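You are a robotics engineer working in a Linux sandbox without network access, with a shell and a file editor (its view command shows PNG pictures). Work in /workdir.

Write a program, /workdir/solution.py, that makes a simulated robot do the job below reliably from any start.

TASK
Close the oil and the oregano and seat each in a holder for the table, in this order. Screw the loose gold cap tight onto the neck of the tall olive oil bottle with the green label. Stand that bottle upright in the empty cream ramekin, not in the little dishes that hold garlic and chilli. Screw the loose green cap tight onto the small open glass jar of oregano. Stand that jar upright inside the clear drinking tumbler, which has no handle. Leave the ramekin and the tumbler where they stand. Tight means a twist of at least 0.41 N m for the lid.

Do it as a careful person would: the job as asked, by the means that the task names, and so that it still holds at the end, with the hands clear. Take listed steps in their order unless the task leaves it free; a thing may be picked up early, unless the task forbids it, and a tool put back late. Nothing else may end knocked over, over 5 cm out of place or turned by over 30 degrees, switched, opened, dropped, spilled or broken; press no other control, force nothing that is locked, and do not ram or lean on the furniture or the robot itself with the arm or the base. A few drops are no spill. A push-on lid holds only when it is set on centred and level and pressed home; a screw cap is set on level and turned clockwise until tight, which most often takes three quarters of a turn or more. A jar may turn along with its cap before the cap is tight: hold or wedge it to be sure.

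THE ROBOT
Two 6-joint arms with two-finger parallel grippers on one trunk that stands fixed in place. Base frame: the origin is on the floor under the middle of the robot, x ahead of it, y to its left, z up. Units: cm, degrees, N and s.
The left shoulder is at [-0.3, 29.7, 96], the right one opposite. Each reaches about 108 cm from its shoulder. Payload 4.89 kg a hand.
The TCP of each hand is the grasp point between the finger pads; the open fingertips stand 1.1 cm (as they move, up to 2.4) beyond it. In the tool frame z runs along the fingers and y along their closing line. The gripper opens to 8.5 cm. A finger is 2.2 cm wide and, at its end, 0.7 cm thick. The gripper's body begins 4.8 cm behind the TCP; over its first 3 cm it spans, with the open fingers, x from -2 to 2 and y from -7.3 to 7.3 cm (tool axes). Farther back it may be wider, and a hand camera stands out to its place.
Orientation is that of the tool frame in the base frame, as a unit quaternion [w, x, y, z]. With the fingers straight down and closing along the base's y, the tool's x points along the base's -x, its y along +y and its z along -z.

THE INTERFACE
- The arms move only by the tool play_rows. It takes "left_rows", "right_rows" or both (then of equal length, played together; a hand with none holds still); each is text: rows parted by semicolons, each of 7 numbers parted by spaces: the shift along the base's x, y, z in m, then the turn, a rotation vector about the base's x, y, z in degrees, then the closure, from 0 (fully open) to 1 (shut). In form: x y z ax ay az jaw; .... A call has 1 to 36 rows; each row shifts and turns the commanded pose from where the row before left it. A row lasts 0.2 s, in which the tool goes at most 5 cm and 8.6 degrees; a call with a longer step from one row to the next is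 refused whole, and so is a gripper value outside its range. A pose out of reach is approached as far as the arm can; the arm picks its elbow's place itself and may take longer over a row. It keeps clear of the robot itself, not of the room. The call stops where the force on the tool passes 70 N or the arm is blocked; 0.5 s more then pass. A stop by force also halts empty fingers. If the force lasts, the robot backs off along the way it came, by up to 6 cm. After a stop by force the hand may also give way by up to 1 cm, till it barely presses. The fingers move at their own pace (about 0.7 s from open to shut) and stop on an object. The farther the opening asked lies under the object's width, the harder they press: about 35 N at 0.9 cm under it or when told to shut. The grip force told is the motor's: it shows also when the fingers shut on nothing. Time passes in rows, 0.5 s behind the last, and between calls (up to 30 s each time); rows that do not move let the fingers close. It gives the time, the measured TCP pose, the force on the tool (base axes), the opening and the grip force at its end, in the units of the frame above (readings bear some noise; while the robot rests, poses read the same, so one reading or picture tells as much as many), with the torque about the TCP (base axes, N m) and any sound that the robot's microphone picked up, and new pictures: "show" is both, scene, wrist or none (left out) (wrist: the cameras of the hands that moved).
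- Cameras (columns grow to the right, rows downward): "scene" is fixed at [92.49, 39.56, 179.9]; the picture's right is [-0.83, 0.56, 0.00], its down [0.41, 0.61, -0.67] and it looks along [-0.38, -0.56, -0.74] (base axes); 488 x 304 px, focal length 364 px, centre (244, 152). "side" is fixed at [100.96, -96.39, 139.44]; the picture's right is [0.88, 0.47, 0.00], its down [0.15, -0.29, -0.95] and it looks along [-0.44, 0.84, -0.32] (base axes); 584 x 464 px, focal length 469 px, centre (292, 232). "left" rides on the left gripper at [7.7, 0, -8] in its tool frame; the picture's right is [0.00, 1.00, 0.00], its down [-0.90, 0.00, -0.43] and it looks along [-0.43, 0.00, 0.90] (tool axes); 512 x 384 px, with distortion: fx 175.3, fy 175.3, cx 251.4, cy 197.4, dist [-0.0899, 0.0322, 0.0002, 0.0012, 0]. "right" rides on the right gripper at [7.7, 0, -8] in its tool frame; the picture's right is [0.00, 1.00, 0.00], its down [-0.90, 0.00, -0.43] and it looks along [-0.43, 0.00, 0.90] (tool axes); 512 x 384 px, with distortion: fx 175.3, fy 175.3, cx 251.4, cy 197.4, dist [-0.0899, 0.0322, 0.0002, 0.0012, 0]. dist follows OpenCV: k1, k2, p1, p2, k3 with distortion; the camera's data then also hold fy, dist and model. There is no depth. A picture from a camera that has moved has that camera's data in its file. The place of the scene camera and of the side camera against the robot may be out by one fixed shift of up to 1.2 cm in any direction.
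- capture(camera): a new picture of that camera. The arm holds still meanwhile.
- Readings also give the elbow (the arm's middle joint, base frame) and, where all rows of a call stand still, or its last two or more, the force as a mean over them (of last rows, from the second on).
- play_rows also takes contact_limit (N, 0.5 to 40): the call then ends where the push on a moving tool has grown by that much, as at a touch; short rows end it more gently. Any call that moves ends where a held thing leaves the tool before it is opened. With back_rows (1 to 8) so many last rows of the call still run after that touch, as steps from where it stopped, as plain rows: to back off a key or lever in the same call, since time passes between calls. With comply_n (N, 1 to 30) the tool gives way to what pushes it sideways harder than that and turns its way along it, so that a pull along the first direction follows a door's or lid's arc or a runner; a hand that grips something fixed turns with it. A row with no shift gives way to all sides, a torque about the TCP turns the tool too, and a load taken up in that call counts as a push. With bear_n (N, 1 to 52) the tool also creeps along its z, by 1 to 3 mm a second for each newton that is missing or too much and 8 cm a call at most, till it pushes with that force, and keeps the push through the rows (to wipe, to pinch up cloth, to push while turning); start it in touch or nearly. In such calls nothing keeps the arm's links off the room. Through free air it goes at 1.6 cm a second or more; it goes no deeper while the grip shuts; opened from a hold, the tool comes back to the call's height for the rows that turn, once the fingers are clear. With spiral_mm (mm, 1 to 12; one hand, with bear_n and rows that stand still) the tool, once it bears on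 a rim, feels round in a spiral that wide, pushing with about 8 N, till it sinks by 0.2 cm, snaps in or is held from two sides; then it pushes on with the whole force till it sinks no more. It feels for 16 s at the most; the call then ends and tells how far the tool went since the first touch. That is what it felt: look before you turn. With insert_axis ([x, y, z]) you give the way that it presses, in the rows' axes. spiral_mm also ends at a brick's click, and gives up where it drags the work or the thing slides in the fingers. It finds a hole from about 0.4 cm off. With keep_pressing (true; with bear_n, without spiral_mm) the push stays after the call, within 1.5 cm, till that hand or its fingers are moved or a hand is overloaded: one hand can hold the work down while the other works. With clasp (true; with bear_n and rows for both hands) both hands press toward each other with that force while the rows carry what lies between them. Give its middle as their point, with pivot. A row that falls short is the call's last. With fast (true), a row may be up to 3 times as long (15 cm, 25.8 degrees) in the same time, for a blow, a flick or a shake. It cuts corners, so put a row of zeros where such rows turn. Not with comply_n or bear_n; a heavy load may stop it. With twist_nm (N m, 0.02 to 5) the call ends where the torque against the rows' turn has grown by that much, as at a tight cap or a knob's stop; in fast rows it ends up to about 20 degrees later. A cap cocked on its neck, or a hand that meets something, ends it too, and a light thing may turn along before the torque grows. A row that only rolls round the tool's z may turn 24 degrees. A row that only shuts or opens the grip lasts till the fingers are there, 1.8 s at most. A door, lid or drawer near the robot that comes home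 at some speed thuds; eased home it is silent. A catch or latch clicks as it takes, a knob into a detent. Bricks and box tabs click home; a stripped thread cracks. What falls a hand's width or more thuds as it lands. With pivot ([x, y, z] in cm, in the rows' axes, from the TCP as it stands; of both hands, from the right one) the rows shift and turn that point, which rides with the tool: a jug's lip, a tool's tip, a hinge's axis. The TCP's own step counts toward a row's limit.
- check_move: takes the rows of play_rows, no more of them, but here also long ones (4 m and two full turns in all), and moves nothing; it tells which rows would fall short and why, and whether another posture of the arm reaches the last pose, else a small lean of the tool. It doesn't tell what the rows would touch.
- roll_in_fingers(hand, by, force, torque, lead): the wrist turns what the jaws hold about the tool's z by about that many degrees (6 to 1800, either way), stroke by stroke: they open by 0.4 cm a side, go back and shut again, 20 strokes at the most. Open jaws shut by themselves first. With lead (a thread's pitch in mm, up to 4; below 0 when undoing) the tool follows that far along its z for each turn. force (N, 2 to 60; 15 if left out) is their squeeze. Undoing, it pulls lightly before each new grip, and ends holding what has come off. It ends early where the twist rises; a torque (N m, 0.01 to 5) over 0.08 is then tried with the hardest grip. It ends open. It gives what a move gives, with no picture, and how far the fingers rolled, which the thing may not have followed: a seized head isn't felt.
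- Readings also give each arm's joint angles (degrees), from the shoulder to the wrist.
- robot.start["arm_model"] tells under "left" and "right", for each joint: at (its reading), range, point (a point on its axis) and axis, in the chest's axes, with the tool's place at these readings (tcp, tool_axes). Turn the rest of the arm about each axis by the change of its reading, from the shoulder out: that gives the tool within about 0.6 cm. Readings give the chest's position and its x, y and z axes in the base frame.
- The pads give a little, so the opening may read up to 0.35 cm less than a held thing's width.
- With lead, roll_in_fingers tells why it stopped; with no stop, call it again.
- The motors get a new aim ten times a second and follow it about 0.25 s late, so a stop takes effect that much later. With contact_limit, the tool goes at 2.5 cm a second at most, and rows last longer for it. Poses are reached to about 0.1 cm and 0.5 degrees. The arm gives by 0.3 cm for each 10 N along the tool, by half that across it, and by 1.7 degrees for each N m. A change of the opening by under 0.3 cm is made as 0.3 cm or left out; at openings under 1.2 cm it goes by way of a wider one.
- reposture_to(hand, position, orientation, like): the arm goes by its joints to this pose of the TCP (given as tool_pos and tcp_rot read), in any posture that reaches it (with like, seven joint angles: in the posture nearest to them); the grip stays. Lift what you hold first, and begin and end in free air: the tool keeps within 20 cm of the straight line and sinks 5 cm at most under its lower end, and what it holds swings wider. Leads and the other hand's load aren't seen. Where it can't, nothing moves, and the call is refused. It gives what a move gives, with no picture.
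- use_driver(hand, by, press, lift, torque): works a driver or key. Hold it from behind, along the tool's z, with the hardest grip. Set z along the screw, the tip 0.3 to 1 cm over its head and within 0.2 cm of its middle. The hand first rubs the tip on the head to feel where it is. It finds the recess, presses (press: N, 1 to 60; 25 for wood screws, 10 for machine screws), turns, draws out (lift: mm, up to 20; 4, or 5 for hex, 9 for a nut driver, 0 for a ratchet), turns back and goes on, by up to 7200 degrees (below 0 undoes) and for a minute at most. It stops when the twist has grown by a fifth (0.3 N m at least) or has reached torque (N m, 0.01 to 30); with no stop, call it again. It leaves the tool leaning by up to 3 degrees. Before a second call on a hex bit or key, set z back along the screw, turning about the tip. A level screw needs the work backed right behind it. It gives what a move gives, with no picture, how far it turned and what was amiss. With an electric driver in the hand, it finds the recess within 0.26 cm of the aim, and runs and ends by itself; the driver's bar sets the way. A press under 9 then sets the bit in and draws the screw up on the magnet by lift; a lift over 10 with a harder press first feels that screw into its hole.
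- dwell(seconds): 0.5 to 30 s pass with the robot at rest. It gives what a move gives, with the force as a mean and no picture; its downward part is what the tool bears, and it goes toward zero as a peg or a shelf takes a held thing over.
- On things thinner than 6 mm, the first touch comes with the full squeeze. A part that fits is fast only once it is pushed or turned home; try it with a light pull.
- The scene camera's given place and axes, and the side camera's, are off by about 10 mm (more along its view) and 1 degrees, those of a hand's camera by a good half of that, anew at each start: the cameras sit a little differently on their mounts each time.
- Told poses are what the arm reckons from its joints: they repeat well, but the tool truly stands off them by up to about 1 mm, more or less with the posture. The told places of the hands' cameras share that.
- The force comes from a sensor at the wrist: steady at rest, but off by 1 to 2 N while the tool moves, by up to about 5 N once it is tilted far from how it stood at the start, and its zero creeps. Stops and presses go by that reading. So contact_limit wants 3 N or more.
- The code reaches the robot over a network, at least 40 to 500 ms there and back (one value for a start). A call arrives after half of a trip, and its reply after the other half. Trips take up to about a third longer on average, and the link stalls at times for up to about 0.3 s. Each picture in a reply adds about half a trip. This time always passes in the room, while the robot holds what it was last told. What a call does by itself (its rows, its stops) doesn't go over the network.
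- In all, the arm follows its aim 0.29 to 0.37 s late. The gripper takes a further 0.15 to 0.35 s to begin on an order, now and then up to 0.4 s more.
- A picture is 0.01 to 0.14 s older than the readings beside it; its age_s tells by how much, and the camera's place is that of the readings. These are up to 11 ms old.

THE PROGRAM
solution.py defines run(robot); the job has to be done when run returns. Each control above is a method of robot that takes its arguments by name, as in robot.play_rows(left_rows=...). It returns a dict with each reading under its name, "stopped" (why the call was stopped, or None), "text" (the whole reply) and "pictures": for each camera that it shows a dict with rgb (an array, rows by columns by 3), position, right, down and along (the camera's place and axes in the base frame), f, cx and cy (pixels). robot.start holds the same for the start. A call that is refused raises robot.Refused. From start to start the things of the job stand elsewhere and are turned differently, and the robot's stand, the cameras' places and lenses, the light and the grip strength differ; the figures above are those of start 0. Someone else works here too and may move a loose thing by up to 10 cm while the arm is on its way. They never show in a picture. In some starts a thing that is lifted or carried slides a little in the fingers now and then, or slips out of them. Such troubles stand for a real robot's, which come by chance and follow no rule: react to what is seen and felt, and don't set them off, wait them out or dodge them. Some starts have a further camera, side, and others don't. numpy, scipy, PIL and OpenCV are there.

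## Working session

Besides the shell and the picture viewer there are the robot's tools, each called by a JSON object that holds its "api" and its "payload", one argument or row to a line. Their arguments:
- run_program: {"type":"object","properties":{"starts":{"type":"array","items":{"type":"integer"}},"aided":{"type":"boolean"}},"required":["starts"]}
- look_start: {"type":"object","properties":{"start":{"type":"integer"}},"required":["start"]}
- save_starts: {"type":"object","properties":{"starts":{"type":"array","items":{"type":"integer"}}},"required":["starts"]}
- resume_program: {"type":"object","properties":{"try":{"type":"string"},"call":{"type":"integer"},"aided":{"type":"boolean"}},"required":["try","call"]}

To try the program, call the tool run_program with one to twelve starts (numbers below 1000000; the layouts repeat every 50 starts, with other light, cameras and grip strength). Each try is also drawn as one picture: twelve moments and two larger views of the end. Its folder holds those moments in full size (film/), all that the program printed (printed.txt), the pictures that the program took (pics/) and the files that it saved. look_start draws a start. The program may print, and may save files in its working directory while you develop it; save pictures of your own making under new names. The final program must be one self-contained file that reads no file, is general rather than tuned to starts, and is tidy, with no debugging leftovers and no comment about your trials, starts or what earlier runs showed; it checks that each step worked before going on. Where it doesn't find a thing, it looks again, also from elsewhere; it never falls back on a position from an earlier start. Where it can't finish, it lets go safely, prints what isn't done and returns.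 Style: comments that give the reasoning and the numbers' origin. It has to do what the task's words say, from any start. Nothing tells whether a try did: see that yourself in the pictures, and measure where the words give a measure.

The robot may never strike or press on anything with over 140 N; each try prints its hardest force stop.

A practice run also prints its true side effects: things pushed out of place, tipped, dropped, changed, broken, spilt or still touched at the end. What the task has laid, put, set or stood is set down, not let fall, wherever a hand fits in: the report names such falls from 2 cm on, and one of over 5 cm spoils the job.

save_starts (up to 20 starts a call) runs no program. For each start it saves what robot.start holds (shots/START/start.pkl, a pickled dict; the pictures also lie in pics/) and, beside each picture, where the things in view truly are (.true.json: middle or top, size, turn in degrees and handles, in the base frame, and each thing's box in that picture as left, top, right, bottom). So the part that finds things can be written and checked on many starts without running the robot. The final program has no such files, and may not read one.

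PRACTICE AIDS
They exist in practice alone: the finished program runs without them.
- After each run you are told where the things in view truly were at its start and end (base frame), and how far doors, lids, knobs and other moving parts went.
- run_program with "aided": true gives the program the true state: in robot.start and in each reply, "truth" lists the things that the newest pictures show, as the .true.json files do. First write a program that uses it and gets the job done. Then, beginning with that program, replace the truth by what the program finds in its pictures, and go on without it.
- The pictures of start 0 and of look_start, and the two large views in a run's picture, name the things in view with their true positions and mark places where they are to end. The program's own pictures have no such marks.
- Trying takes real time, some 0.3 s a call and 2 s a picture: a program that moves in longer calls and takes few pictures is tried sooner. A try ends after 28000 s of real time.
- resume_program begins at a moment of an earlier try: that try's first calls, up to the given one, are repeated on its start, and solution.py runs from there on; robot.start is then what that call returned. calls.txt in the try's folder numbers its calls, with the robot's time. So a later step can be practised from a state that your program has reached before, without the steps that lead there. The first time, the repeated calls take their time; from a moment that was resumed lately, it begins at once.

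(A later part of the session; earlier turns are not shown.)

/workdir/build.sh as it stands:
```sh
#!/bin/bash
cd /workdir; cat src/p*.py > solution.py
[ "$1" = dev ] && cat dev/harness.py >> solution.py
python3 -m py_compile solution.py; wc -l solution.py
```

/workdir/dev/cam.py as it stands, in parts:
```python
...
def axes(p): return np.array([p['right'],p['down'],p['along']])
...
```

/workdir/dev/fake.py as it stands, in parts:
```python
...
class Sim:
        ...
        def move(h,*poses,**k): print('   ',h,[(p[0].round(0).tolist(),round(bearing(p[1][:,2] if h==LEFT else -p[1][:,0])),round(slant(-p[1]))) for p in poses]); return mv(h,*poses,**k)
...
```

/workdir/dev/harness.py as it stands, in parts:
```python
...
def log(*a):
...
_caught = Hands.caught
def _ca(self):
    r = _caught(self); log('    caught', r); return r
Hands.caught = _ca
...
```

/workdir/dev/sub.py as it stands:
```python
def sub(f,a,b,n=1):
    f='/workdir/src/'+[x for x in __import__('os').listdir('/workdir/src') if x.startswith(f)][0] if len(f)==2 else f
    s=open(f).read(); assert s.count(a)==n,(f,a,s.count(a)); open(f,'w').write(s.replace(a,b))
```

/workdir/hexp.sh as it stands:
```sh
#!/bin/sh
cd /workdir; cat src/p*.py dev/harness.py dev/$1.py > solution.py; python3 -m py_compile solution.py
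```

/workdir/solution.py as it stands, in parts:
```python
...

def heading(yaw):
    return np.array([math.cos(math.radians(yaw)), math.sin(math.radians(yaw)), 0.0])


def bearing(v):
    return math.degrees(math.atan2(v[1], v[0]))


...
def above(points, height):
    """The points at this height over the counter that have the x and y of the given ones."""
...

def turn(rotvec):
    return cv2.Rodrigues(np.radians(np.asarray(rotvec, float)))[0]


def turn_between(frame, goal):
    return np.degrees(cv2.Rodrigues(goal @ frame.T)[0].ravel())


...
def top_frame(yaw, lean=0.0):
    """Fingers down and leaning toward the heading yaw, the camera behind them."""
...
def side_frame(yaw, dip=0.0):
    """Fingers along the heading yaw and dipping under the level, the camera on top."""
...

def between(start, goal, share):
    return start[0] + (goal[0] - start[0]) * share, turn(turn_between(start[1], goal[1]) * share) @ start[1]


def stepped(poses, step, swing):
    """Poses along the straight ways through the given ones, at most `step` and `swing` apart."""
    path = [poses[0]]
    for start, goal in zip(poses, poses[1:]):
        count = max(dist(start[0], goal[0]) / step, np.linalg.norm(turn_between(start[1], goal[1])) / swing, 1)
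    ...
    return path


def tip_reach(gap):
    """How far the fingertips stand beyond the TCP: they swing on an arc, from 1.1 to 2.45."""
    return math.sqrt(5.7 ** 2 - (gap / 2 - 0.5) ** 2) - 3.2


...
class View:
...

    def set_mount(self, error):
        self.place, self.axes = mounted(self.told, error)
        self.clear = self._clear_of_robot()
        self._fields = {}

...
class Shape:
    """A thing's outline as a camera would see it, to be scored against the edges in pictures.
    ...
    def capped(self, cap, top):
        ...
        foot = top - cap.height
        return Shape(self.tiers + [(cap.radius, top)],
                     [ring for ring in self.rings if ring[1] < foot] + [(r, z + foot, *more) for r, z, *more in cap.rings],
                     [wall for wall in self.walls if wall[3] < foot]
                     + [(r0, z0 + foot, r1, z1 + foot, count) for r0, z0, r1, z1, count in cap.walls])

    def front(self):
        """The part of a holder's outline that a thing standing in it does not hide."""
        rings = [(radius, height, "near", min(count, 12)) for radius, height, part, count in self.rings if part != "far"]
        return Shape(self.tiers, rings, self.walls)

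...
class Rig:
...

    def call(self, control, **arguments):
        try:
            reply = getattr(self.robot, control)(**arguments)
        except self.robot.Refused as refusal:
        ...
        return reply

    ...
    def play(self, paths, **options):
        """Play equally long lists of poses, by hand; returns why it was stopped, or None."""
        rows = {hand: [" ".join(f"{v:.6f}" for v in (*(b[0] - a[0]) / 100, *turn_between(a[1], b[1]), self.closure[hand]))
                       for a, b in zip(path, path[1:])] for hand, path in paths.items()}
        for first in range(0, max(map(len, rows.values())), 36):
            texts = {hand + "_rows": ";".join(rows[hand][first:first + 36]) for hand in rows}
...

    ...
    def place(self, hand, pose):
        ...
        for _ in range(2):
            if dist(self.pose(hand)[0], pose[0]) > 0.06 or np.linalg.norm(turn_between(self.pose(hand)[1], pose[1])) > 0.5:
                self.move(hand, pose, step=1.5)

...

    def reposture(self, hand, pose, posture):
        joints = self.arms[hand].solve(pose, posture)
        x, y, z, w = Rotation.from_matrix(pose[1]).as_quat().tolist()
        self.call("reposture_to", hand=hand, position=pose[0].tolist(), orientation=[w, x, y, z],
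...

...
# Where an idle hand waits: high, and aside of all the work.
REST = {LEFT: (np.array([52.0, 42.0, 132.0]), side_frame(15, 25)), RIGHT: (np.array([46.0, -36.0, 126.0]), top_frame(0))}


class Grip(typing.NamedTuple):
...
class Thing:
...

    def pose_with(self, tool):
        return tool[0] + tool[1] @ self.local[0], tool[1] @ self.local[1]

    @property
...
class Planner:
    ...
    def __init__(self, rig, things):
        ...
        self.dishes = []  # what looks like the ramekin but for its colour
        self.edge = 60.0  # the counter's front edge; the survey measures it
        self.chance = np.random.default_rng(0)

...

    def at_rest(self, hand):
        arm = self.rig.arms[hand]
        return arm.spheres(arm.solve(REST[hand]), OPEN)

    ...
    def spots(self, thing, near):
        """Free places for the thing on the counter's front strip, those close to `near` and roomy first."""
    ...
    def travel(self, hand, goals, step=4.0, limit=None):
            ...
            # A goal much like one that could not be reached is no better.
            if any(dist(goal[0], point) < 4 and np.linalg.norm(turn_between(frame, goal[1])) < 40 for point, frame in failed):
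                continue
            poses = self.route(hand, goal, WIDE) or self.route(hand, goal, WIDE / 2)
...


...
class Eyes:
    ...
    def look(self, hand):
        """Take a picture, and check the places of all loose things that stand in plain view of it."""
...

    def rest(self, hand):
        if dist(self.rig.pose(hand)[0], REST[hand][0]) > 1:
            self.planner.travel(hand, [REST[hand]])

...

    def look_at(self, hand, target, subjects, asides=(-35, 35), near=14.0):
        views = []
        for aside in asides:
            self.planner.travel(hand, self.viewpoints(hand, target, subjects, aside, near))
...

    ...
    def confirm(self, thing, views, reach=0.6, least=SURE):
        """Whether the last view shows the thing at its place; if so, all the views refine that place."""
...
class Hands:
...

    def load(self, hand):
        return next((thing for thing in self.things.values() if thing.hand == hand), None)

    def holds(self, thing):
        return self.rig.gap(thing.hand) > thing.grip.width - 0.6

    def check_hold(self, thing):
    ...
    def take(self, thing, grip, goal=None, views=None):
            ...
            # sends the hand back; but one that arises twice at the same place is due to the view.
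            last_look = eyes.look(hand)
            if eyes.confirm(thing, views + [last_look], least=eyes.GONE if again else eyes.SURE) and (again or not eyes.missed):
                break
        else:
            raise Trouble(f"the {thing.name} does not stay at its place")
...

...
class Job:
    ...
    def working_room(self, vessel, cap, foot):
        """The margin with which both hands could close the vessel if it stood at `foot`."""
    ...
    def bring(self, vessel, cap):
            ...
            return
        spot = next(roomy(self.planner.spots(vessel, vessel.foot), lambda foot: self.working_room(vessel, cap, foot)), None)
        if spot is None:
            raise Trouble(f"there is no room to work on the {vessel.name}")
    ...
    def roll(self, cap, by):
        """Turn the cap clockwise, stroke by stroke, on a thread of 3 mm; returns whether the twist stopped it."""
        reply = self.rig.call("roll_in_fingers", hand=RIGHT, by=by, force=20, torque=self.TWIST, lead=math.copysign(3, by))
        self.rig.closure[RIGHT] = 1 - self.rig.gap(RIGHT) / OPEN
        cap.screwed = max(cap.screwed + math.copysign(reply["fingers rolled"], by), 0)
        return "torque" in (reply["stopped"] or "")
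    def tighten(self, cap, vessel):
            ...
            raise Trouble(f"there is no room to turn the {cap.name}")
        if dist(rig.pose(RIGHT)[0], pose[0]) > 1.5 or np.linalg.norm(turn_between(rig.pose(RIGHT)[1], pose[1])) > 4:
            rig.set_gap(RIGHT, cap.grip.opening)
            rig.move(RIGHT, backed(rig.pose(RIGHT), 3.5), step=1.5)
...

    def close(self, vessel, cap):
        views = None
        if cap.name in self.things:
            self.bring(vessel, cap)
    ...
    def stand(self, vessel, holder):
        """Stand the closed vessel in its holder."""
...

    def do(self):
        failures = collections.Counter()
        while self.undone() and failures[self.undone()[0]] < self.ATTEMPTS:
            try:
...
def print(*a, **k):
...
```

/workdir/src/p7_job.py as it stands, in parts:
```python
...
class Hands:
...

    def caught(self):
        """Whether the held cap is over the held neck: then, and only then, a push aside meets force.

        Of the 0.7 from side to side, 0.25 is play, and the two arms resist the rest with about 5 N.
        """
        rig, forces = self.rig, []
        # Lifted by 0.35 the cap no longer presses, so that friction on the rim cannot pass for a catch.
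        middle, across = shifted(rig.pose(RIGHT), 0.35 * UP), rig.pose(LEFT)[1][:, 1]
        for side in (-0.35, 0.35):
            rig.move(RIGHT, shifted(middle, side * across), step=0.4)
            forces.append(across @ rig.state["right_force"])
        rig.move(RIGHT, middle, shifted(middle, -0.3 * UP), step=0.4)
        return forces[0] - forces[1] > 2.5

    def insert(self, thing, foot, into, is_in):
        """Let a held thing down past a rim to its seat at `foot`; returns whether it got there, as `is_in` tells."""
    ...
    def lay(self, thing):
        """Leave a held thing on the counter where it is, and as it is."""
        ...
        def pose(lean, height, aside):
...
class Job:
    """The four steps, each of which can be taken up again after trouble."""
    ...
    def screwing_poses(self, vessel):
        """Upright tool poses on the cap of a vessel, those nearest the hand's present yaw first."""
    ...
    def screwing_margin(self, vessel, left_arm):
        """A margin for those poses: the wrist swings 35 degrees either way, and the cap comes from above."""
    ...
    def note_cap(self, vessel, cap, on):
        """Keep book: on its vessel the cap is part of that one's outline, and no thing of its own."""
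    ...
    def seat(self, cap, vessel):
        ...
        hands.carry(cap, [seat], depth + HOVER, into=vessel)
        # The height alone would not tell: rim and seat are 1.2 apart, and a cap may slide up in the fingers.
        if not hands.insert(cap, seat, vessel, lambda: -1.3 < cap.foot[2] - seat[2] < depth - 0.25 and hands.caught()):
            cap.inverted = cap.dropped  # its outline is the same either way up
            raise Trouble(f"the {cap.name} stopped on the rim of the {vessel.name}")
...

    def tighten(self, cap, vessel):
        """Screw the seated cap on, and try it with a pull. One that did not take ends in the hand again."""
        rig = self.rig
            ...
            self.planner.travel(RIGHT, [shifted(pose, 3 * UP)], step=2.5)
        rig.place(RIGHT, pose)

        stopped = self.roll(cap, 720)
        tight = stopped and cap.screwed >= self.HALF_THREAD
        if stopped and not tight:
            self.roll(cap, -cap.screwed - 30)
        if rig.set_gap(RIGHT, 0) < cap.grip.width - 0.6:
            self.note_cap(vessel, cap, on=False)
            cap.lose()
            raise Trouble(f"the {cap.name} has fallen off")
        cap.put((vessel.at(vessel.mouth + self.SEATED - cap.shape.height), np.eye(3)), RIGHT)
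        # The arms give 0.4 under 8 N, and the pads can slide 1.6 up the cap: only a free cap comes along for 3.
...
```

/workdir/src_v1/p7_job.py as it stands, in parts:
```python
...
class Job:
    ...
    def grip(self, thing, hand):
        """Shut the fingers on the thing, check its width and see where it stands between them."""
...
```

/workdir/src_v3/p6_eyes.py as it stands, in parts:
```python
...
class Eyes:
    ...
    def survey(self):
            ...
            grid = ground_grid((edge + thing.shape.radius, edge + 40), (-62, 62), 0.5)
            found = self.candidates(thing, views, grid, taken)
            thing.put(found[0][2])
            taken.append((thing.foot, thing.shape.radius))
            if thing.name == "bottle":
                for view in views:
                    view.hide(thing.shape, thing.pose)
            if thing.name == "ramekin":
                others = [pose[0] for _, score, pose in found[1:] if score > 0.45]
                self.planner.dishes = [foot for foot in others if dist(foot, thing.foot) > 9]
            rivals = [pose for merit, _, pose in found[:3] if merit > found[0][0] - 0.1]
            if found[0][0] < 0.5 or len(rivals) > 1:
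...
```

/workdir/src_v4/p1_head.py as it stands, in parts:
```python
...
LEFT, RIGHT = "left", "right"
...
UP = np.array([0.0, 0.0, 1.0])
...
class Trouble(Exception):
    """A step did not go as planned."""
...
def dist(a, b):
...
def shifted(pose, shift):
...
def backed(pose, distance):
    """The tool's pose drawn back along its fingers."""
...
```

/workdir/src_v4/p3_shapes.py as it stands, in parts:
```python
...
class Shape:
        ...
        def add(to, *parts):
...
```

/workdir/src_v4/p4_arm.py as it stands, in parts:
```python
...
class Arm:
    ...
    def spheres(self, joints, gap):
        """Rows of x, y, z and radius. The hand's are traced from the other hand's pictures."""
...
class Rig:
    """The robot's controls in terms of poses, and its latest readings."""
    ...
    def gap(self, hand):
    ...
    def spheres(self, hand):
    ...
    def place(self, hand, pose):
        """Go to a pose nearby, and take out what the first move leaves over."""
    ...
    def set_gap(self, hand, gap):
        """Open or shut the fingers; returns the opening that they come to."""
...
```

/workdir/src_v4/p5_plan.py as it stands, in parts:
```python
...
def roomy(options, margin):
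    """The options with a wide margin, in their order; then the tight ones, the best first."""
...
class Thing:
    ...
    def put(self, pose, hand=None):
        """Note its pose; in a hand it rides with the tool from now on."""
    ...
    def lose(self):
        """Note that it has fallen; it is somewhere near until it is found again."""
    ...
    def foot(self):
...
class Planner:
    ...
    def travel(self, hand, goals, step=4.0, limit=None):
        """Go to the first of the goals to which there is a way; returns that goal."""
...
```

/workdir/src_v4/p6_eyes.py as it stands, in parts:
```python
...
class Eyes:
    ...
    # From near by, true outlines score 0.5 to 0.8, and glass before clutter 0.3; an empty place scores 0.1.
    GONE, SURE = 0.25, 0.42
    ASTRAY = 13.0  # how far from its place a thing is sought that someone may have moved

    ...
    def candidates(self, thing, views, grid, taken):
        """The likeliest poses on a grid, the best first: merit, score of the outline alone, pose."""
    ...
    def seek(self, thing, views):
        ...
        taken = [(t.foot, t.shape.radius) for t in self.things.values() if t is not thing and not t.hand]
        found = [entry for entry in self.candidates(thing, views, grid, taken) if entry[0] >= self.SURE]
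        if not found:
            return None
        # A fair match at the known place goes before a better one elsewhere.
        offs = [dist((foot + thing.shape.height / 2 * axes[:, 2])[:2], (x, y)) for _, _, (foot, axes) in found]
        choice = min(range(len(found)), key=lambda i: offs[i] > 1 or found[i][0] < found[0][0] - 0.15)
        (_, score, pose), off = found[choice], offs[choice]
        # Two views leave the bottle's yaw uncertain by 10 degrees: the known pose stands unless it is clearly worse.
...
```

```bash
cd /workdir && cat > /tmp/ed.py <<'EOF'
exec(open('/workdir/dev/sub.py').read())
sub('p7', '''    def caught(self):
        """Whether the held cap is over the held neck: then, and only then, a push aside meets force.

        Of the 0.7 from side to side, 0.25 is play, and the two arms resist the rest with about 5 N.
        """
        rig, forces = self.rig, []
        # Lifted by 0.35 the cap no longer presses, so that friction on the rim cannot pass for a catch.
        middle, across = shifted(rig.pose(RIGHT), 0.35 * UP), rig.pose(LEFT)[1][:, 1]
        for side in (-0.35, 0.35):
            rig.move(RIGHT, shifted(middle, side * across), step=0.4)
            forces.append(across @ rig.state["right_force"])
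        rig.move(RIGHT, middle, shifted(middle, -0.3 * UP), step=0.4)
        return forces[0] - forces[1] > 2.5
''', '''    def caught(self, unloaded):
        """Whether the held cap is over the held neck: then, and only then, a push aside meets force.

        Of the 0.7 from side to side, 0.25 is play, and the two arms resist the rest with about 5 N;
        the reading's own scatter is 1.5. `unloaded` is the upward force that it shows in free air.
        """
        rig, resisted = self.rig, 0.0
        # Friction on the rim must not pass for a catch. So the cap is lifted by 0.35, and what
        # pressure remains, which is more than its friction, is taken off the count.
        middle, across = shifted(rig.pose(RIGHT), 0.35 * UP), rig.pose(LEFT)[1][:, 1]
        for side in (-1, 1):
            rig.move(RIGHT, shifted(middle, 0.35 * side * across), step=0.4)
            force = rig.state["right_force"]
            resisted -= side * (across @ force) + max(force[2] - unloaded, 0)
        rig.move(RIGHT, middle, shifted(middle, -0.3 * UP), step=0.4)
        return resisted > 1.9
''')
sub('p7', '''        # The height alone would not tell: rim and seat are 1.2 apart, and a cap may slide up in the fingers.
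        if not hands.insert(cap, seat, vessel, lambda: -1.3 < cap.foot[2] - seat[2] < depth - 0.25 and hands.caught()):
''', '''        unloaded = self.rig.state["right_force"][2]

        def is_on():
            # The height alone would not tell: rim and seat are 1.2 apart, and a cap may slide up in the fingers.
            return -1.3 < cap.foot[2] - seat[2] < depth - 0.25 and hands.caught(unloaded)
        if not hands.insert(cap, seat, vessel, is_on):
''')
sub('p7', '''    def tighten(self, cap, vessel):
''', '''    def pinch(self, cap, vessel):
        """Shut the fingers on the seated cap, and see that it is there: the bare neck is 0.6 narrower."""
        rig = self.rig
        if rig.set_gap(RIGHT, 0) < cap.grip.width - 0.3:
            self.note_cap(vessel, cap, on=False)
            cap.lose()
            rig.set_gap(RIGHT, cap.grip.opening)
            rig.move(RIGHT, backed(rig.pose(RIGHT), 3.5), step=1.5)
            raise Trouble(f"the {cap.name} has fallen off")

    def tighten(self, cap, vessel):
''')
sub('p7', '''        rig.place(RIGHT, pose)

        stopped''', '''        rig.place(RIGHT, pose)
        self.pinch(cap, vessel)

        stopped''')
sub('p7', '''        if rig.set_gap(RIGHT, 0) < cap.grip.width - 0.6:
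            self.note_cap(vessel, cap, on=False)
            cap.lose()
            raise Trouble(f"the {cap.name} has fallen off")
        cap.put((vessel.at''', '''        self.pinch(cap, vessel)
        cap.put((vessel.at''')
sub('p6', '''        found = [entry for entry in self.candidates(thing, views, grid, taken) if entry[0] >= self.SURE]
        if not found:
            return None
        # A fair match at the known place goes before a better one elsewhere.
        offs = [dist((foot + thing.shape.height / 2 * axes[:, 2])[:2], (x, y)) for _, _, (foot, axes) in found]
        choice = min(range(len(found)), key=lambda i: offs[i] > 1 or found[i][0] < found[0][0] - 0.15)
''', '''        found = self.candidates(thing, views, grid, taken)
        offs = [dist((foot + thing.shape.height / 2 * axes[:, 2])[:2], (x, y)) for _, _, (foot, axes) in found]
        # The left hand sees glass from the side, and faintly. That will do where the best match
        # of all lies at the known place: one by chance would lie anywhere.
        if found[0][0] < (self.FAINT if views[0].hand == LEFT and offs[0] < 0.6 else self.SURE):
            return None
        # A fair match at the known place goes before a better one elsewhere.
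        fair = max(found[0][0] - 0.15, self.SURE)
        choice = min(range(len(found)), key=lambda i: offs[i] > 1 or found[i][0] < fair)
''')
sub('p6', "    GONE, SURE = 0.25, 0.42\n", "    GONE, FAINT, SURE = 0.25, 0.33, 0.42\n")
EOF
python3 /tmp/ed.py
python3 - <<'EOF'
p='/workdir/dev/harness.py'; s=open(p).read()
s=s.replace('''def _ca(self):
    r = _caught(self); log('    caught', r); return r''','''def _ca(self, u):
    r = _caught(self, u); log('    caught', r); return r
_pinch = Job.pinch
def _pi(self, cap, vessel):
    _pinch(self, cap, vessel); log('    pinch', cap.name, self.rig.gap(RIGHT))
Job.pinch = _pi
_sg = Rig.set_gap
def _sgg(self, hand, gap):
    r = _sg(self, hand, gap)
    if sys._getframe(1).f_code.co_name == 'pinch' and gap == 0: log('    pinch gap', r)
    return r
Rig.set_gap = _sgg''')
open(p,'w').write(s)
EOF
grep -n "caught\|pinch" dev/fake.py
cat > dev/exp10.py <<'EOF'

def prep(job):
    """the first time, each cap is left on the counter while the books say that it is seated"""
    seat, done = job.seat, set()
    def fake(cap, vessel):
        if cap.name in done: return seat(cap, vessel)
        done.add(cap.name)
        job.hands.lay(cap)
        job.planner.travel(RIGHT, [shifted(next(roomy(job.screwing_poses(vessel), job.screwing_margin(vessel, job.rig.spheres(LEFT)))), 3 * UP)])
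        job.note_cap(vessel, cap, on=True)
    job.seat = fake
EOF
./hexp.sh exp10
```

```text
63:    E.survey=survey;E.seek=lambda t,v:0.;E.confirm=lambda t,v,r=0,least=0:True;E.sees_round=lambda t,v:True;job.hands.caught=lambda:True
```

{"api": "run_program", "payload": {
  "starts": [68,55],
  "aided": true
}}

```text
start 68: the program ran to its end; ended at 1101 s after 397 calls; force stops 0; side effects: none; picture: runs/032_start68/film.png
truly, at the start (base frame, cm): olive oil bottle middle [65.9, 21.4, 105.8], turned 26.0 degrees; ramekin middle [66.6, 43.4, 93.7], turned -63.0 degrees; spice jar middle [79.4, -12.5, 96.4], turned 89.0 degrees; tumbler middle [70.4, -25.4, 96.0], turned 125.0 degrees
truly, at the end (base frame, cm): olive oil bottle middle [66.6, 43.5, 106.6], turned 12.0 degrees; ramekin middle [66.6, 43.4, 93.7], turned -63.0 degrees; spice jar middle [69.8, -24.5, 97.6], turned 46.0 degrees; tumbler middle [70.4, -25.4, 96.0], turned 125.0 degrees; lid middle [66.6, 43.4, 120.3], turned 72.0 degrees; lid middle [69.8, -24.5, 102.0], turned -95.0 degrees
truly, parts that move: back left burner knob turns from 0 (shut) to 165 (open) degrees: 0 at the start, 0 to 0 on the way, 0 at the end; top drawer slides from 0 (shut) to 575 (open) mm: 0 at the start, 0 to 0 on the way, 0 at the end; front left burner knob turns from 0 (shut) to 165 (open) degrees: 0 at the start, 0 to 0 on the way, 0 at the end; second drawer slides from 0 (shut) to 575 (open) mm: 0 at the start, 0 to 0 on the way, 0 at the end
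Trouble in screwing the gold cap onto the bottle: the gold cap has fallen off.
Trouble in screwing the green cap onto the jar: the green cap has fallen off.
Both are closed and stand in their holders.

start 55: the program ran to its end; ended at 912 s after 354 calls; force stops 0; side effects: none; picture: runs/032_start55/film.png
truly, at the start (base frame, cm): olive oil bottle middle [75.6, -7.4, 105.8], turned 51.0 degrees; ramekin middle [72.9, 24.4, 93.7], turned 55.0 degrees; spice jar middle [74.1, -23.7, 96.4], turned 53.0 degrees; tumbler middle [77.0, -33.4, 96.0], turned -13.0 degrees
truly, at the end (base frame, cm): olive oil bottle middle [72.8, 24.4, 106.6], turned 85.0 degrees; ramekin middle [72.9, 24.4, 93.7], turned 55.0 degrees; spice jar middle [76.8, -33.1, 97.6], turned 41.0 degrees; tumbler middle [77.0, -33.4, 96.0], turned -13.0 degrees; lid middle [72.8, 24.4, 120.4], turned -6.0 degrees; lid middle [76.8, -33.1, 102.0], turned -72.0 degrees
truly, parts that move: back left burner knob turns from 0 (shut) to 165 (open) degrees: 0 at the start, 0 to 0 on the way, 0 at the end; top drawer slides from 0 (shut) to 575 (open) mm: 0 at the start, 0 to 0 on the way, 0 at the end; second drawer slides from 0 (shut) to 575 (open) mm: 0 at the start, 0 to 0 on the way, 0 at the end
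Trouble in screwing the gold cap onto the bottle: the gold cap has fallen off.
Trouble in screwing the green cap onto the jar: the green cap has fallen off.
Both are closed and stand in their holders.
```

```bash
cd /workdir && sed -i 's/job.hands.caught=lambda:True/job.hands.caught=lambda u:True/' dev/fake.py; for s in 68 55; do echo == $s; grep -E "pinch|rolled|caught|heard|PRINT|carry|lower|insert|check_st|confirm (jar|tumbler)|candidates (jar|tumbler) \[" runs/032_start$s/log.txt | cut -c1-190; done
```

```text
== 68
  51.2     candidates jar [12, 13] 0.64 0.64 [ 79.5 -12.5] | 0.21 0.21 [81.2 -9.6] err [ 0.06 -0.05  0.  ] tilt 0.0/0
 157.1     carry bottle  [ 68.22 -37.08  92.29] err [ 0.06 -0.15 -0.01] tilt 0.2/0 yaw -1 gap 6.15 F [-2.5, 2.0, -6.2] T [-0.06, 0.02, 0.21]
 159.1     lower bottle -0.029912824359996648 [ 68.18 -37.11  91.37] err [ 0.02 -0.18 -0.03] tilt 0.2/0 yaw -1 gap 6.15 F [-2.7, 1.6, -3.4] T [-0.11, 0.01, 0.28]
 230.9     carry gold cap  [ 80.95 -26.49  92.16] err [ 0.06  0.01 -0.14] tilt 0.4/2 gap 3.23 F [1.2, -0.1, 0.5] T [-0.02, 0.09, 0.06]
 232.9     lower gold cap -0.059290202240163126 [ 80.93 -26.51  91.34] err [ 0.04 -0.01 -0.16] tilt 0.4/2 gap 3.23 F [0.6, 0.4, 1.2] T [-0.09, 0.05, 0.07]
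 279.5     pinch gap 2.69
 283.7 PRINT Trouble in screwing the gold cap onto the bottle: the gold cap has fallen off.
 362.3     candidates jar [40, 41] 0.64 0.64 [ 79.4 -12.6] | 0.21 0.21 [ 84.  -13.8] err [ 0.02 -0.07  0.  ] tilt 0.0/0
 417.2     carry gold cap  [ 80.96 -26.38  92.33] err [-0.04  0.01  0.03] tilt 0.4/0 gap 3.19 F [1.2, -0.2, -0.6] T [0.03, 0.14, 0.06]
 419.1     lower gold cap 0.011267966390192896 [ 80.92 -26.38  91.41] err [0.03 0.02 0.01] tilt 0.3/0 gap 3.19 F [0.5, -0.4, 1.5] T [-0.01, 0.09, 0.06]
 452.8     carry gold cap  [ 68.28 -37.57 122.05] err [-0.03  0.03 -0.05] tilt 0.2/0 gap 3.19 F [0.4, -0.4, 0.3] T [0.03, 0.09, 0.05]
 457.0     lower gold cap 1.3077089836191647 [ 68.37 -37.54 120.21] err [-0.03 -0.04  0.01] tilt 0.2/0 gap 3.19 F [0.8, -1.1, 1.4] T [0.14, 0.1, 0.05]
 474.6     caught True
 474.6     insert gold cap True [ 68.19 -37.35 118.92] err [-0.11  0.04  0.02] tilt 0.6/0 gap 3.19 F [-0.2, 2.0, 1.3] T [0.03, 0.21, 0.1]
 488.7     pinch gap 3.19
 488.7     pinch gold cap 3.19
 525.7   call 182 roll_in_fingers ['fingers rolled: 282.0', 'strokes: 4']
 525.7     rolled True 282.0
 527.9     pinch gap 3.23
 527.9     pinch gold cap 3.23
 579.5     carry bottle  [69.13 28.87 92.28] err [ 0.48 -0.1   0.88] tilt 0.3/0 yaw -1 gap 6.11 F [-2.0, 1.4, -3.8] T [0.01, -0.17, -0.02]
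 582.5     lower bottle 0.8900183165403632 [69.11 28.87 92.29] err [ 0.51 -0.1   0.89] tilt 0.1/1 yaw -1 gap 6.11 F [-2.3, 1.4, -3.7] T [0.0, -0.14, -0.03]
 627.0     carry bottle  [66.57 43.11 97.86] err [ 0.09 -0.05 -0.04] tilt 0.2/0 yaw -2 gap 2.69 F [-1.3, 0.7, -6.3] T [0.07, 0.03, -0.01]
 633.8     lower bottle 0.02258214279419235 [66.67 43.42 92.22] err [ 0.14 -0.04  0.02] tilt 0.3/0 yaw -2 gap 2.69 F [-1.1, 1.1, -3.5] T [-0.02, 0.02, -0.07]
 633.8     insert bottle True [66.67 43.42 92.22] err [ 0.14 -0.04  0.02] tilt 0.3/0 yaw -2 gap 2.69 F [-1.1, 1.1, -3.5] T [-0.02, 0.02, -0.07]
 642.4 > check_stands bottle ramekin (call 220)
 659.0     candidates jar [59, 60] 0.64 0.64 [ 79.4 -12.6] | 0.20 0.20 [ 84.1 -13.4] err [-0.02 -0.07  0.  ] tilt 0.0/0
 694.8     carry green cap  [79.23  0.4  92.35] err [ 0.03  0.1  -0.35] tilt 0.1/1 gap 3.89 F [0.9, -0.5, -0.8] T [0.04, 0.15, 0.0]
 696.9     lower green cap -0.19999945928149998 [79.24  0.41 91.2 ] err [ 0.04  0.11 -0.3 ] tilt 0.1/1 gap 3.89 F [0.6, -0.1, 0.2] T [0.04, 0.11, 0.0]
 702.9     confirm jar [64] score 0.41 False [ 79.39 -12.56  91.4 ] err [-0.01 -0.06  0.  ] tilt 0.0/0  
 710.7     candidates jar [65, 66] 0.37 0.37 [ 79.3 -12.5] | 0.23 0.23 [ 83.3 -13.3] err [-0.12 -0.03  0.  ] tilt 0.0/0
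 713.8     confirm jar [67] score 0.39 False [ 79.29 -12.54  91.4 ] err [-0.11 -0.04  0.  ] tilt 0.0/0  
 716.7     confirm jar [68] score 0.44 True [ 79.29 -12.58  91.4 ] err [-0.11 -0.08  0.  ] tilt 0.0/0  
 719.7     confirm jar [69] score 0.36 True [ 79.23 -12.54  91.4 ] err [-0.17 -0.04  0.  ] tilt 0.0/0  
 761.7     pinch gap 3.28
 766.0 PRINT Trouble in screwing the green cap onto the jar: the green cap has fallen off.
 838.1     candidates jar [82, 83] 0.66 0.66 [ 79.4 -12.6] | 0.21 0.21 [ 83.9 -13.8] err [ 0.03 -0.06  0.  ] tilt 0.0/0
 850.0     candidates jar [84, 85] 0.63 0.63 [ 79.5 -12.5] | 0.21 0.21 [ 84. -14.] err [ 0.08 -0.02  0.  ] tilt 0.0/0
 892.4     carry green cap  [79.93  0.51 92.33] err [-0.07  0.11  0.03] tilt 0.0/0 gap 3.89 F [0.0, -0.2, -0.6] T [0.04, 0.03, 0.0]
 894.4     lower green cap -1.067678782362691e-05 [79.94  0.53 91.4 ] err [ 0.04  0.13 -0.  ] tilt 0.0/0 gap 3.89 F [0.4, -0.4, 0.8] T [0.06, 0.13, 0.0]
 900.0     confirm jar [91] score 0.42 True [ 79.45 -12.55  91.4 ] err [ 0.05 -0.05  0.  ] tilt 0.0/0  
 903.0     confirm jar [92] score 0.39 False [ 79.45 -12.55  91.4 ] err [ 0.05 -0.05  0.  ] tilt 0.0/0  
 906.0     confirm jar [93] score 0.42 False [ 79.45 -12.55  91.4 ] err [ 0.05 -0.05  0.  ] tilt 0.0/0  
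 913.8     candidates jar [94, 95] 0.45 0.45 [ 79.3 -12.5] | 0.31 0.31 [92.7 -2.5] err [-0.12 -0.    0.  ] tilt 0.0/0
 916.9     confirm jar [96] score 0.42 True [ 79.11 -12.43  91.4 ] err [-0.29  0.07  0.  ] tilt 0.0/0  
 944.3     carry green cap  [ 79.09 -12.52 103.27] err [-0.   -0.02 -0.03] tilt 0.3/0 gap 3.89 F [0.2, -0.1, -0.8] T [0.02, 0.06, 0.01]
 950.0     lower green cap 1.0702973311856852 [ 79.11 -12.47 101.37] err [ 0.01  0.02 -0.03] tilt 0.4/1 gap 3.89 F [0.6, 0.2, 0.0] T [-0.02, 0.07, 0.01]
 963.3     caught True
 963.3     insert green cap True [ 79.22 -12.53 100.33] err [ 0.02 -0.03 -0.07] tilt 0.4/0 gap 3.89 F [1.9, -0.1, -0.8] T [-0.07, 0.07, 0.0]
 976.4     pinch gap 3.84
 976.4     pinch green cap 3.84
1013.9   call 362 roll_in_fingers ['fingers rolled: 297.0', 'strokes: 5']
1013.9     rolled True 297.0
1016.5     pinch gap 3.89
1016.5     pinch green cap 3.89
1045.8     candidates tumbler [97, 98] 0.83 0.83 [ 70.3 -25.4] | 0.27 0.27 [ 82.7 -17.3] err [-0.07 -0.03  0.  ] tilt 0.0/0
1055.4     candidates jar [99, 100] 0.76 0.76 [ 79.  -12.6] | 0.10 0.13 [ 90.1 -19. ] err [-0.07 -0.12  0.  ] tilt 0.0/0
1059.3     confirm jar [101] score 0.82 True [ 79.02 -12.61  91.4 ] err [-0.08 -0.11  0.  ] tilt 0.0/0  
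1074.9     carry jar  [ 70.37 -25.38 102.55] err [ 0.07 -0.18  0.15] tilt 0.0/3 gap 3.97 F [0.7, -0.2, -1.7] T [0.04, 0.12, 0.0]
1074.9     confirm tumbler [102] score 0.76 True [ 70.16 -25.5   91.4 ] err [-0.24 -0.1   0.  ] tilt 0.0/0  
1085.2     lower jar 0.269999999999996 [ 70.19 -25.53  92.87] err [-0.01 -0.13  0.17] tilt 0.0/3 gap 3.97 F [0.6, 0.5, 0.2] T [-0.06, 0.13, 0.0]
1085.2     insert jar True [ 70.19 -25.53  92.87] err [-0.01 -0.13  0.17] tilt 0.0/3 gap 3.97 F [0.6, 0.5, 0.2] T [-0.06, 0.13, 0.0]
1090.2 > check_stands jar tumbler (call 392)
1096.9     confirm jar [104] score 0.63 True [ 69.78 -24.62  92.6 ] err [-0.02 -0.12  0.  ] tilt 0.0/0  
1100.8 PRINT Both are closed and stand in their holders.
== 55
  78.0     carry bottle  [ 70.74 -12.94  92.31] err [-0.03  0.04  0.71] tilt 0.2/0 yaw -1 gap 6.12 F [-0.6, 0.2, -6.1] T [0.01, -0.02, 0.01]
  79.4     lower bottle 0.7201141112977183 [ 70.76 -12.97  92.12] err [-0.01  0.01  0.72] tilt 0.2/0 yaw -1 gap 6.12 F [-1.2, 0.0, -3.9] T [0.01, -0.05, 0.06]
 132.8     carry gold cap  [ 58.04 -19.03  92.22] err [ 0.04 -0.13  0.02] tilt 0.2/0 gap 3.20 F [-0.6, -0.3, -0.1] T [0.04, -0.07, 0.0]
 134.8     lower gold cap -0.009654562717784643 [ 58.03 -19.02  91.39] err [ 0.03 -0.12 -0.01] tilt 0.2/0 gap 3.20 F [-0.5, -0.7, 0.4] T [0.11, -0.07, 0.01]
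 182.0     pinch gap 2.64
 186.2 PRINT Trouble in screwing the gold cap onto the bottle: the gold cap has fallen off.
 293.5     carry gold cap  [ 58.02 -18.85  92.27] err [ 0.12 -0.05 -0.03] tilt 0.2/0 gap 3.24 F [-0.5, -0.8, -0.5] T [0.12, -0.07, -0.01]
 295.5     lower gold cap -0.020001234942085944 [ 58.05 -18.84  91.38] err [ 0.05 -0.04 -0.02] tilt 0.2/0 gap 3.24 F [0.0, -0.6, -0.2] T [0.09, -0.04, 0.03]
 329.4     carry gold cap  [ 70.91 -13.08 122.03] err [ 0.11 -0.19 -0.07] tilt 0.3/1 gap 3.24 F [-0.9, -0.7, -0.1] T [0.1, -0.11, -0.01]
 335.2     lower gold cap 1.2725623146415472 [ 71.02 -13.21 120.17] err [ 0.11 -0.2  -0.03] tilt 0.5/1 gap 3.24 F [-0.6, -0.6, 1.0] T [0.09, -0.08, 0.01]
 360.9     caught True
 360.9     insert gold cap True [ 71.12 -13.22 118.83] err [ 0.11 -0.12 -0.07] tilt 0.6/1 gap 3.24 F [-2.6, -1.4, 0.1] T [0.16, -0.14, 0.02]
 374.6     pinch gap 3.24
 374.6     pinch gold cap 3.24
 403.4   call 156 roll_in_fingers ['fingers rolled: 249.0', 'strokes: 4']
 403.4     rolled True 249.0
 406.0     pinch gap 3.24
 406.0     pinch gold cap 3.24
 431.4     carry bottle  [69.28 12.42 92.29] err [ 0.21 -0.09 -0.01] tilt 0.1/0 yaw -0 gap 6.12 F [-0.8, -1.0, -5.8] T [0.04, -0.08, 0.17]
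 433.4     lower bottle 0.050121108064800524 [69.3  12.48 91.45] err [ 0.23 -0.03  0.05] tilt 0.1/0 yaw -0 gap 6.12 F [-1.2, -0.7, -3.4] T [0.03, -0.06, 0.17]
 477.4     carry bottle  [72.77 24.48 97.9 ] err [-0.01  0.04 -0.  ] tilt 0.2/0 yaw -0 gap 2.68 F [-1.4, -0.9, -5.7] T [-0.02, 0.05, 0.15]
 484.1     lower bottle -0.0005725571674588537 [72.74 24.41 92.2 ] err [-0.14 -0.01 -0.  ] tilt 0.3/0 yaw 0 gap 2.68 F [-1.0, -1.5, -3.9] T [-0.03, -0.12, 0.2]
 484.1     insert bottle True [72.74 24.41 92.2 ] err [-0.14 -0.01 -0.  ] tilt 0.3/0 yaw 0 gap 2.68 F [-1.0, -1.5, -3.9] T [-0.03, -0.12, 0.2]
 492.3 > check_stands bottle ramekin (call 192)
 509.9     candidates jar [51, 52] 0.63 0.63 [ 74.1 -23.7] | 0.26 0.26 [ 77.7 -25.1] err [-0.04  0.03  0.  ] tilt 0.0/0
 546.1     carry green cap  [74.88 -8.54 92.28] err [-0.13 -0.44 -0.02] tilt 0.1/5 gap 3.88 F [-0.7, -0.6, -0.3] T [0.07, -0.08, -0.02]
 547.9     lower green cap 0.11001600145304735 [74.88 -8.52 91.51] err [-0.13 -0.42 -0.09] tilt 0.1/5 gap 3.88 F [-0.4, -1.0, 1.3] T [0.15, -0.03, -0.01]
 554.5     confirm jar [56] score 0.40 False [ 74.07 -23.66  91.4 ] err [-0.03  0.04  0.  ] tilt 0.0/0  
 559.8     candidates jar [57, 58] 0.51 0.51 [ 74.  -23.5] | 0.29 0.29 [ 76.9 -26.1] err [-0.15  0.22  0.  ] tilt 0.0/0
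 562.9     confirm jar [59] score 0.51 True [ 73.93 -23.5   91.4 ] err [-0.17  0.2   0.  ] tilt 0.0/0  
 599.6     pinch gap 3.32
 603.8 PRINT Trouble in screwing the green cap onto the jar: the green cap has fallen off.
 674.3     candidates jar [72, 73] 0.65 0.65 [ 74.1 -23.6] | 0.27 0.27 [ 82.  -35.3] err [0.02 0.09 0.  ] tilt 0.0/0
 685.3     candidates jar [74, 75] 0.64 0.64 [ 74.1 -23.6] | 0.26 0.26 [ 82.1 -35.3] err [0.03 0.05 0.  ] tilt 0.0/0
 727.1     carry green cap  [74.92 -8.21 92.35] err [ 0.12 -0.11 -0.05] tilt 0.3/0 gap 3.92 F [-0.4, -0.5, -0.5] T [0.07, -0.04, -0.03]
 729.2     lower green cap -0.01997394157572785 [74.89 -8.21 91.38] err [ 0.09 -0.11 -0.02] tilt 0.3/0 gap 3.92 F [-0.2, -0.6, 0.1] T [0.13, -0.06, -0.03]
 735.2     confirm jar [81] score 0.42 True [ 74.1  -23.68  91.4 ] err [0.   0.02 0.  ] tilt 0.0/0  
 738.1     confirm jar [82] score 0.56 True [ 74.1  -23.64  91.4 ] err [0.   0.06 0.  ] tilt 0.0/0  
 763.6     carry green cap  [ 74.11 -23.58 103.31] err [ 0.1  -0.18  0.01] tilt 0.2/0 gap 3.84 F [-0.7, -0.5, -0.7] T [0.09, -0.08, -0.02]
 767.7     lower green cap 1.0899815062000755 [ 74.05 -23.62 101.39] err [ 0.05 -0.23 -0.01] tilt 0.1/0 gap 3.84 F [0.0, -0.6, 0.4] T [0.08, -0.01, -0.02]
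 781.0     caught True
 781.0     insert green cap True [ 74.13 -23.81 100.29] err [ 0.03 -0.22 -0.01] tilt 0.4/0 gap 3.84 F [-0.6, -0.6, -0.1] T [0.04, -0.09, -0.02]
 793.0     pinch gap 3.88
 793.0     pinch green cap 3.88
 821.5   call 317 roll_in_fingers ['fingers rolled: 281.0', 'strokes: 4']
 821.5     rolled True 281.0
 823.7     pinch gap 3.84
 823.7     pinch green cap 3.84
 853.3     candidates tumbler [83, 84] 0.79 0.79 [ 76.9 -33.5] | 0.29 0.29 [ 88.  -44.4] err [-0.07 -0.11  0.  ] tilt 0.0/0
 862.7     candidates jar [85, 86] 0.78 0.78 [ 74.  -23.7] | 0.15 0.23 [ 83.7 -31.7] err [0.   0.01 0.  ] tilt 0.0/0
 866.4     confirm jar [87] score 0.81 True [ 73.99 -23.72  91.4 ] err [-0.01 -0.02  0.  ] tilt 0.0/0  
 885.3     carry jar  [ 76.9  -33.49 102.53] err [-0.   -0.08  0.03] tilt 0.1/1 gap 3.88 F [-0.8, 0.2, -0.8] T [-0.04, -0.1, -0.02]
 885.3     confirm tumbler [88] score 0.70 True [ 76.7 -33.3  91.4] err [-0.3  0.1  0. ] tilt 0.0/0  
 895.6     lower jar 0.0 [ 76.78 -33.32  92.6 ] err [-0.02 -0.12  0.  ] tilt 0.0/0 gap 3.88 F [-0.9, -1.0, 0.5] T [0.15, -0.07, 0.01]
 895.6     insert jar True [ 76.78 -33.32  92.6 ] err [-0.02 -0.12  0.  ] tilt 0.0/0 gap 3.88 F [-0.9, -1.0, 0.5] T [0.15, -0.07, 0.01]
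 900.8 > check_stands jar tumbler (call 349)
 907.3     confirm jar [90] score 0.55 True [ 76.64 -33.12  92.6 ] err [-0.16 -0.02  0.  ] tilt 0.0/0  
 911.3 PRINT Both are closed and stand in their holders.
```

```bash
cd /workdir && cat > /tmp/ed.py <<'EOF'
exec(open('/workdir/dev/sub.py').read())
# ---- head
sub('p1', '''def heading(yaw):
''', '''def heading(yaw):
    """The level unit vector at this angle from the base's x."""
''')
sub('p1', '''def bearing(v):
''', '''def bearing(v):
    """A vector's angle from the base's x, as seen from above."""
''')
sub('p1', '''def turn(rotvec):
''', '''def turn(rotvec):
    """The matrix of a rotation vector."""
''')
sub('p1', '''def turn_between(frame, goal):
''', '''def turn_between(frame, goal):
    """The rotation vector that takes a frame to the goal."""
''')
sub('p1', '''def between(start, goal, share):
''', '''def between(start, goal, share):
    """The pose at this share of the straight way from one pose to another."""
''')
sub('p1', '''    """How far the fingertips stand beyond the TCP: they swing on an arc, from 1.1 to 2.45."""
''', '''    """How far the fingertips stand beyond the TCP: they swing on an arc, from 1.1 (open) to 2.45."""
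''')
sub('p2', '''    def set_mount(self, error):
''', '''    def set_mount(self, error):
        """Put the camera where it is with this error of its mount."""
''')
# ---- shapes
sub('p3', '''        return Shape(self.tiers + [(cap.radius, top)],
                     [ring for ring in self.rings if ring[1] < foot] + [(r, z + foot, *more) for r, z, *more in cap.rings],
''', '''        return Shape(self.tiers + [(cap.radius, top)],
                     [ring for ring in self.rings if ring[1] < foot]
                     + [(radius, z + foot, part, count) for radius, z, part, count in cap.rings],
''')
sub('p3', '''        rings = [(radius, height, "near", min(count, 12)) for radius, height, part, count in self.rings if part != "far"]
''', '''        rings = [(radius, z, "near", min(count, 12)) for radius, z, part, count in self.rings if part != "far"]
''')
# ---- arm
sub('p4', '''    def call(self, control, **arguments):
''', '''    def call(self, control, **arguments):
        """Use one of the robot's controls, and keep its readings."""
''')
sub('p4', '''        rows = {hand: [" ".join(f"{v:.6f}" for v in (*(b[0] - a[0]) / 100, *turn_between(a[1], b[1]), self.closure[hand]))
                       for a, b in zip(path, path[1:])] for hand, path in paths.items()}
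        for first''', '''        def row(hand, a, b):
            return " ".join(f"{v:.6f}" for v in (*(b[0] - a[0]) / 100, *turn_between(a[1], b[1]), self.closure[hand]))
        rows = {hand: [row(hand, a, b) for a, b in zip(path, path[1:])] for hand, path in paths.items()}
        for first''')
sub('p4', '''            if dist(self.pose(hand)[0], pose[0]) > 0.06 or np.linalg.norm(turn_between(self.pose(hand)[1], pose[1])) > 0.5:
''', '''            if not alike(self.pose(hand), pose, 0.06, 0.5):
''')
sub('p1', '''def stepped(poses, step, swing):
''', '''def alike(pose, other, shift, swing):
    """Whether two poses are at most `shift` and `swing` apart."""
    return dist(pose[0], other[0]) <= shift and np.linalg.norm(turn_between(pose[1], other[1])) <= swing


def stepped(poses, step, swing):
''')
sub('p4', '''    def reposture(self, hand, pose, posture):
''', '''    def reposture(self, hand, pose, posture):
        """Go to a pose by the joints, into the posture like the given one."""
''')
# ---- plan
sub('p5', '''REST = {LEFT: (np.array([52.0, 42.0, 132.0]), side_frame(15, 25)), RIGHT: (np.array([46.0, -36.0, 126.0]), top_frame(0))}
''', '''REST = {LEFT: (np.array([52.0, 42.0, 132.0]), side_frame(15, 25)),
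        RIGHT: (np.array([46.0, -36.0, 126.0]), top_frame(0))}
''')
sub('p5', '''            if any(dist(goal[0], point) < 4 and np.linalg.norm(turn_between(frame, goal[1])) < 40 for point, frame in failed):
''', '''            if any(alike(goal, other, 4, 40) for other in failed):
''')
sub('p5', '''    def pose_with(self, tool):
''', '''    def pose_with(self, tool):
        """Its pose if the hand that holds it were at `tool`."""
''')
sub('p5', '''    def at_rest(self, hand):
''', '''    def at_rest(self, hand):
        """The arm's bulk while it waits."""
''')
sub('p5', '''        self.edge = 60.0  # the counter's front edge; the survey measures it
''', '''        self.edge = 60.0  # the x of the counter's front edge; the survey measures it before a hand goes down
''')
# ---- eyes
sub('p6', '''    def rest(self, hand):
''', '''    def rest(self, hand):
        """Take a hand to where it waits."""
''')
sub('p6', '''    def look_at(self, hand, target, subjects, asides=(-35, 35), near=14.0):
''', '''    def look_at(self, hand, target, subjects, asides=(-35, 35), near=14.0):
        """Pictures of a point from these sides; only the `subjects` may stand in the line of sight."""
''')
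# ---- job
sub('p7', '''            last_look = eyes.look(hand)
            if eyes.confirm(thing, views + [last_look], least=eyes.GONE if again else eyes.SURE) and (again or not eyes.missed):
                break
''', '''            there = eyes.confirm(thing, views + [eyes.look(hand)], least=eyes.GONE if again else eyes.SURE)
            if there and (again or not eyes.missed):
                break
''')
sub('p7', '''    def load(self, hand):
''', '''    def load(self, hand):
        """The thing that this hand has taken, or None."""
''')
sub('p7', '''    def holds(self, thing):
''', '''    def holds(self, thing):
        """Whether the thing still keeps the fingers apart; the pads give by 0.35 at most."""
''')
sub('p7', '''        spot = next(roomy(self.planner.spots(vessel, vessel.foot), lambda foot: self.working_room(vessel, cap, foot)), None)
''', '''        spots = self.planner.spots(vessel, vessel.foot)
        spot = next(roomy(spots, lambda foot: self.working_room(vessel, cap, foot)), None)
''')
sub('p7', '''        reply = self.rig.call("roll_in_fingers", hand=RIGHT, by=by, force=20, torque=self.TWIST, lead=math.copysign(3, by))
''', '''        reply = self.rig.call("roll_in_fingers", hand=RIGHT, by=by, force=20, torque=self.TWIST,
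                              lead=math.copysign(3, by))
''')
sub('p7', '''        if dist(rig.pose(RIGHT)[0], pose[0]) > 1.5 or np.linalg.norm(turn_between(rig.pose(RIGHT)[1], pose[1])) > 4:
''', '''        if not alike(rig.pose(RIGHT), pose, 1.5, 4):
''')
sub('p7', '''    def close(self, vessel, cap):
''', '''    def close(self, vessel, cap):
        """Screw the cap tight onto the vessel, which ends in the left hand."""
''')
sub('p7', '''    def do(self):
''', '''    def do(self):
        """Work until all is done or one step has failed too often; then let go and tell how things stand."""
''')
EOF
python3 /tmp/ed.py; ./build.sh; awk 'length>120{print FILENAME": "FNR": "length}' src/p*.py; python3 -m pyflakes solution.py 2>&1 | head; python3 - <<'EOF'
import ast,re
src=open('/workdir/solution.py').read(); t=ast.parse(src)
for n in ast.walk(t):
    if isinstance(n,(ast.FunctionDef,ast.ClassDef)):
        c=len(re.findall(r'\b'+n.name+r'\b',src))
        if c<2 and not n.name.startswith('__'): print('unused',n.name)
        if not ast.get_docstring(n) and not n.name.startswith('__') and n.col_offset<=4: print('nodoc',n.name,end='; ')
for m in ('collections','contextlib','itertools','math','typing','least_squares','csgraph','Rotation'): print(m,src.count(m),end=' ')
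EOF
```

```text
1813 solution.py
python3.13: No module named pyflakes
nodoc unit; nodoc dist; nodoc wrap; nodoc lies; nodoc shifted; nodoc run; nodoc pose; nodoc joints; nodoc gap; nodoc spheres; nodoc capture; nodoc pose; nodoc foot; nodoc middle; nodoc check_hold; collections 2 contextlib 3 itertools 7 math 14 typing 2 least_squares 2 csgraph 2 Rotation 4 
```

```bash
cd /workdir && rm -rf src_v5 && cp -r src src_v5 && ./build.sh dev
```

```text
1924 solution.py
```

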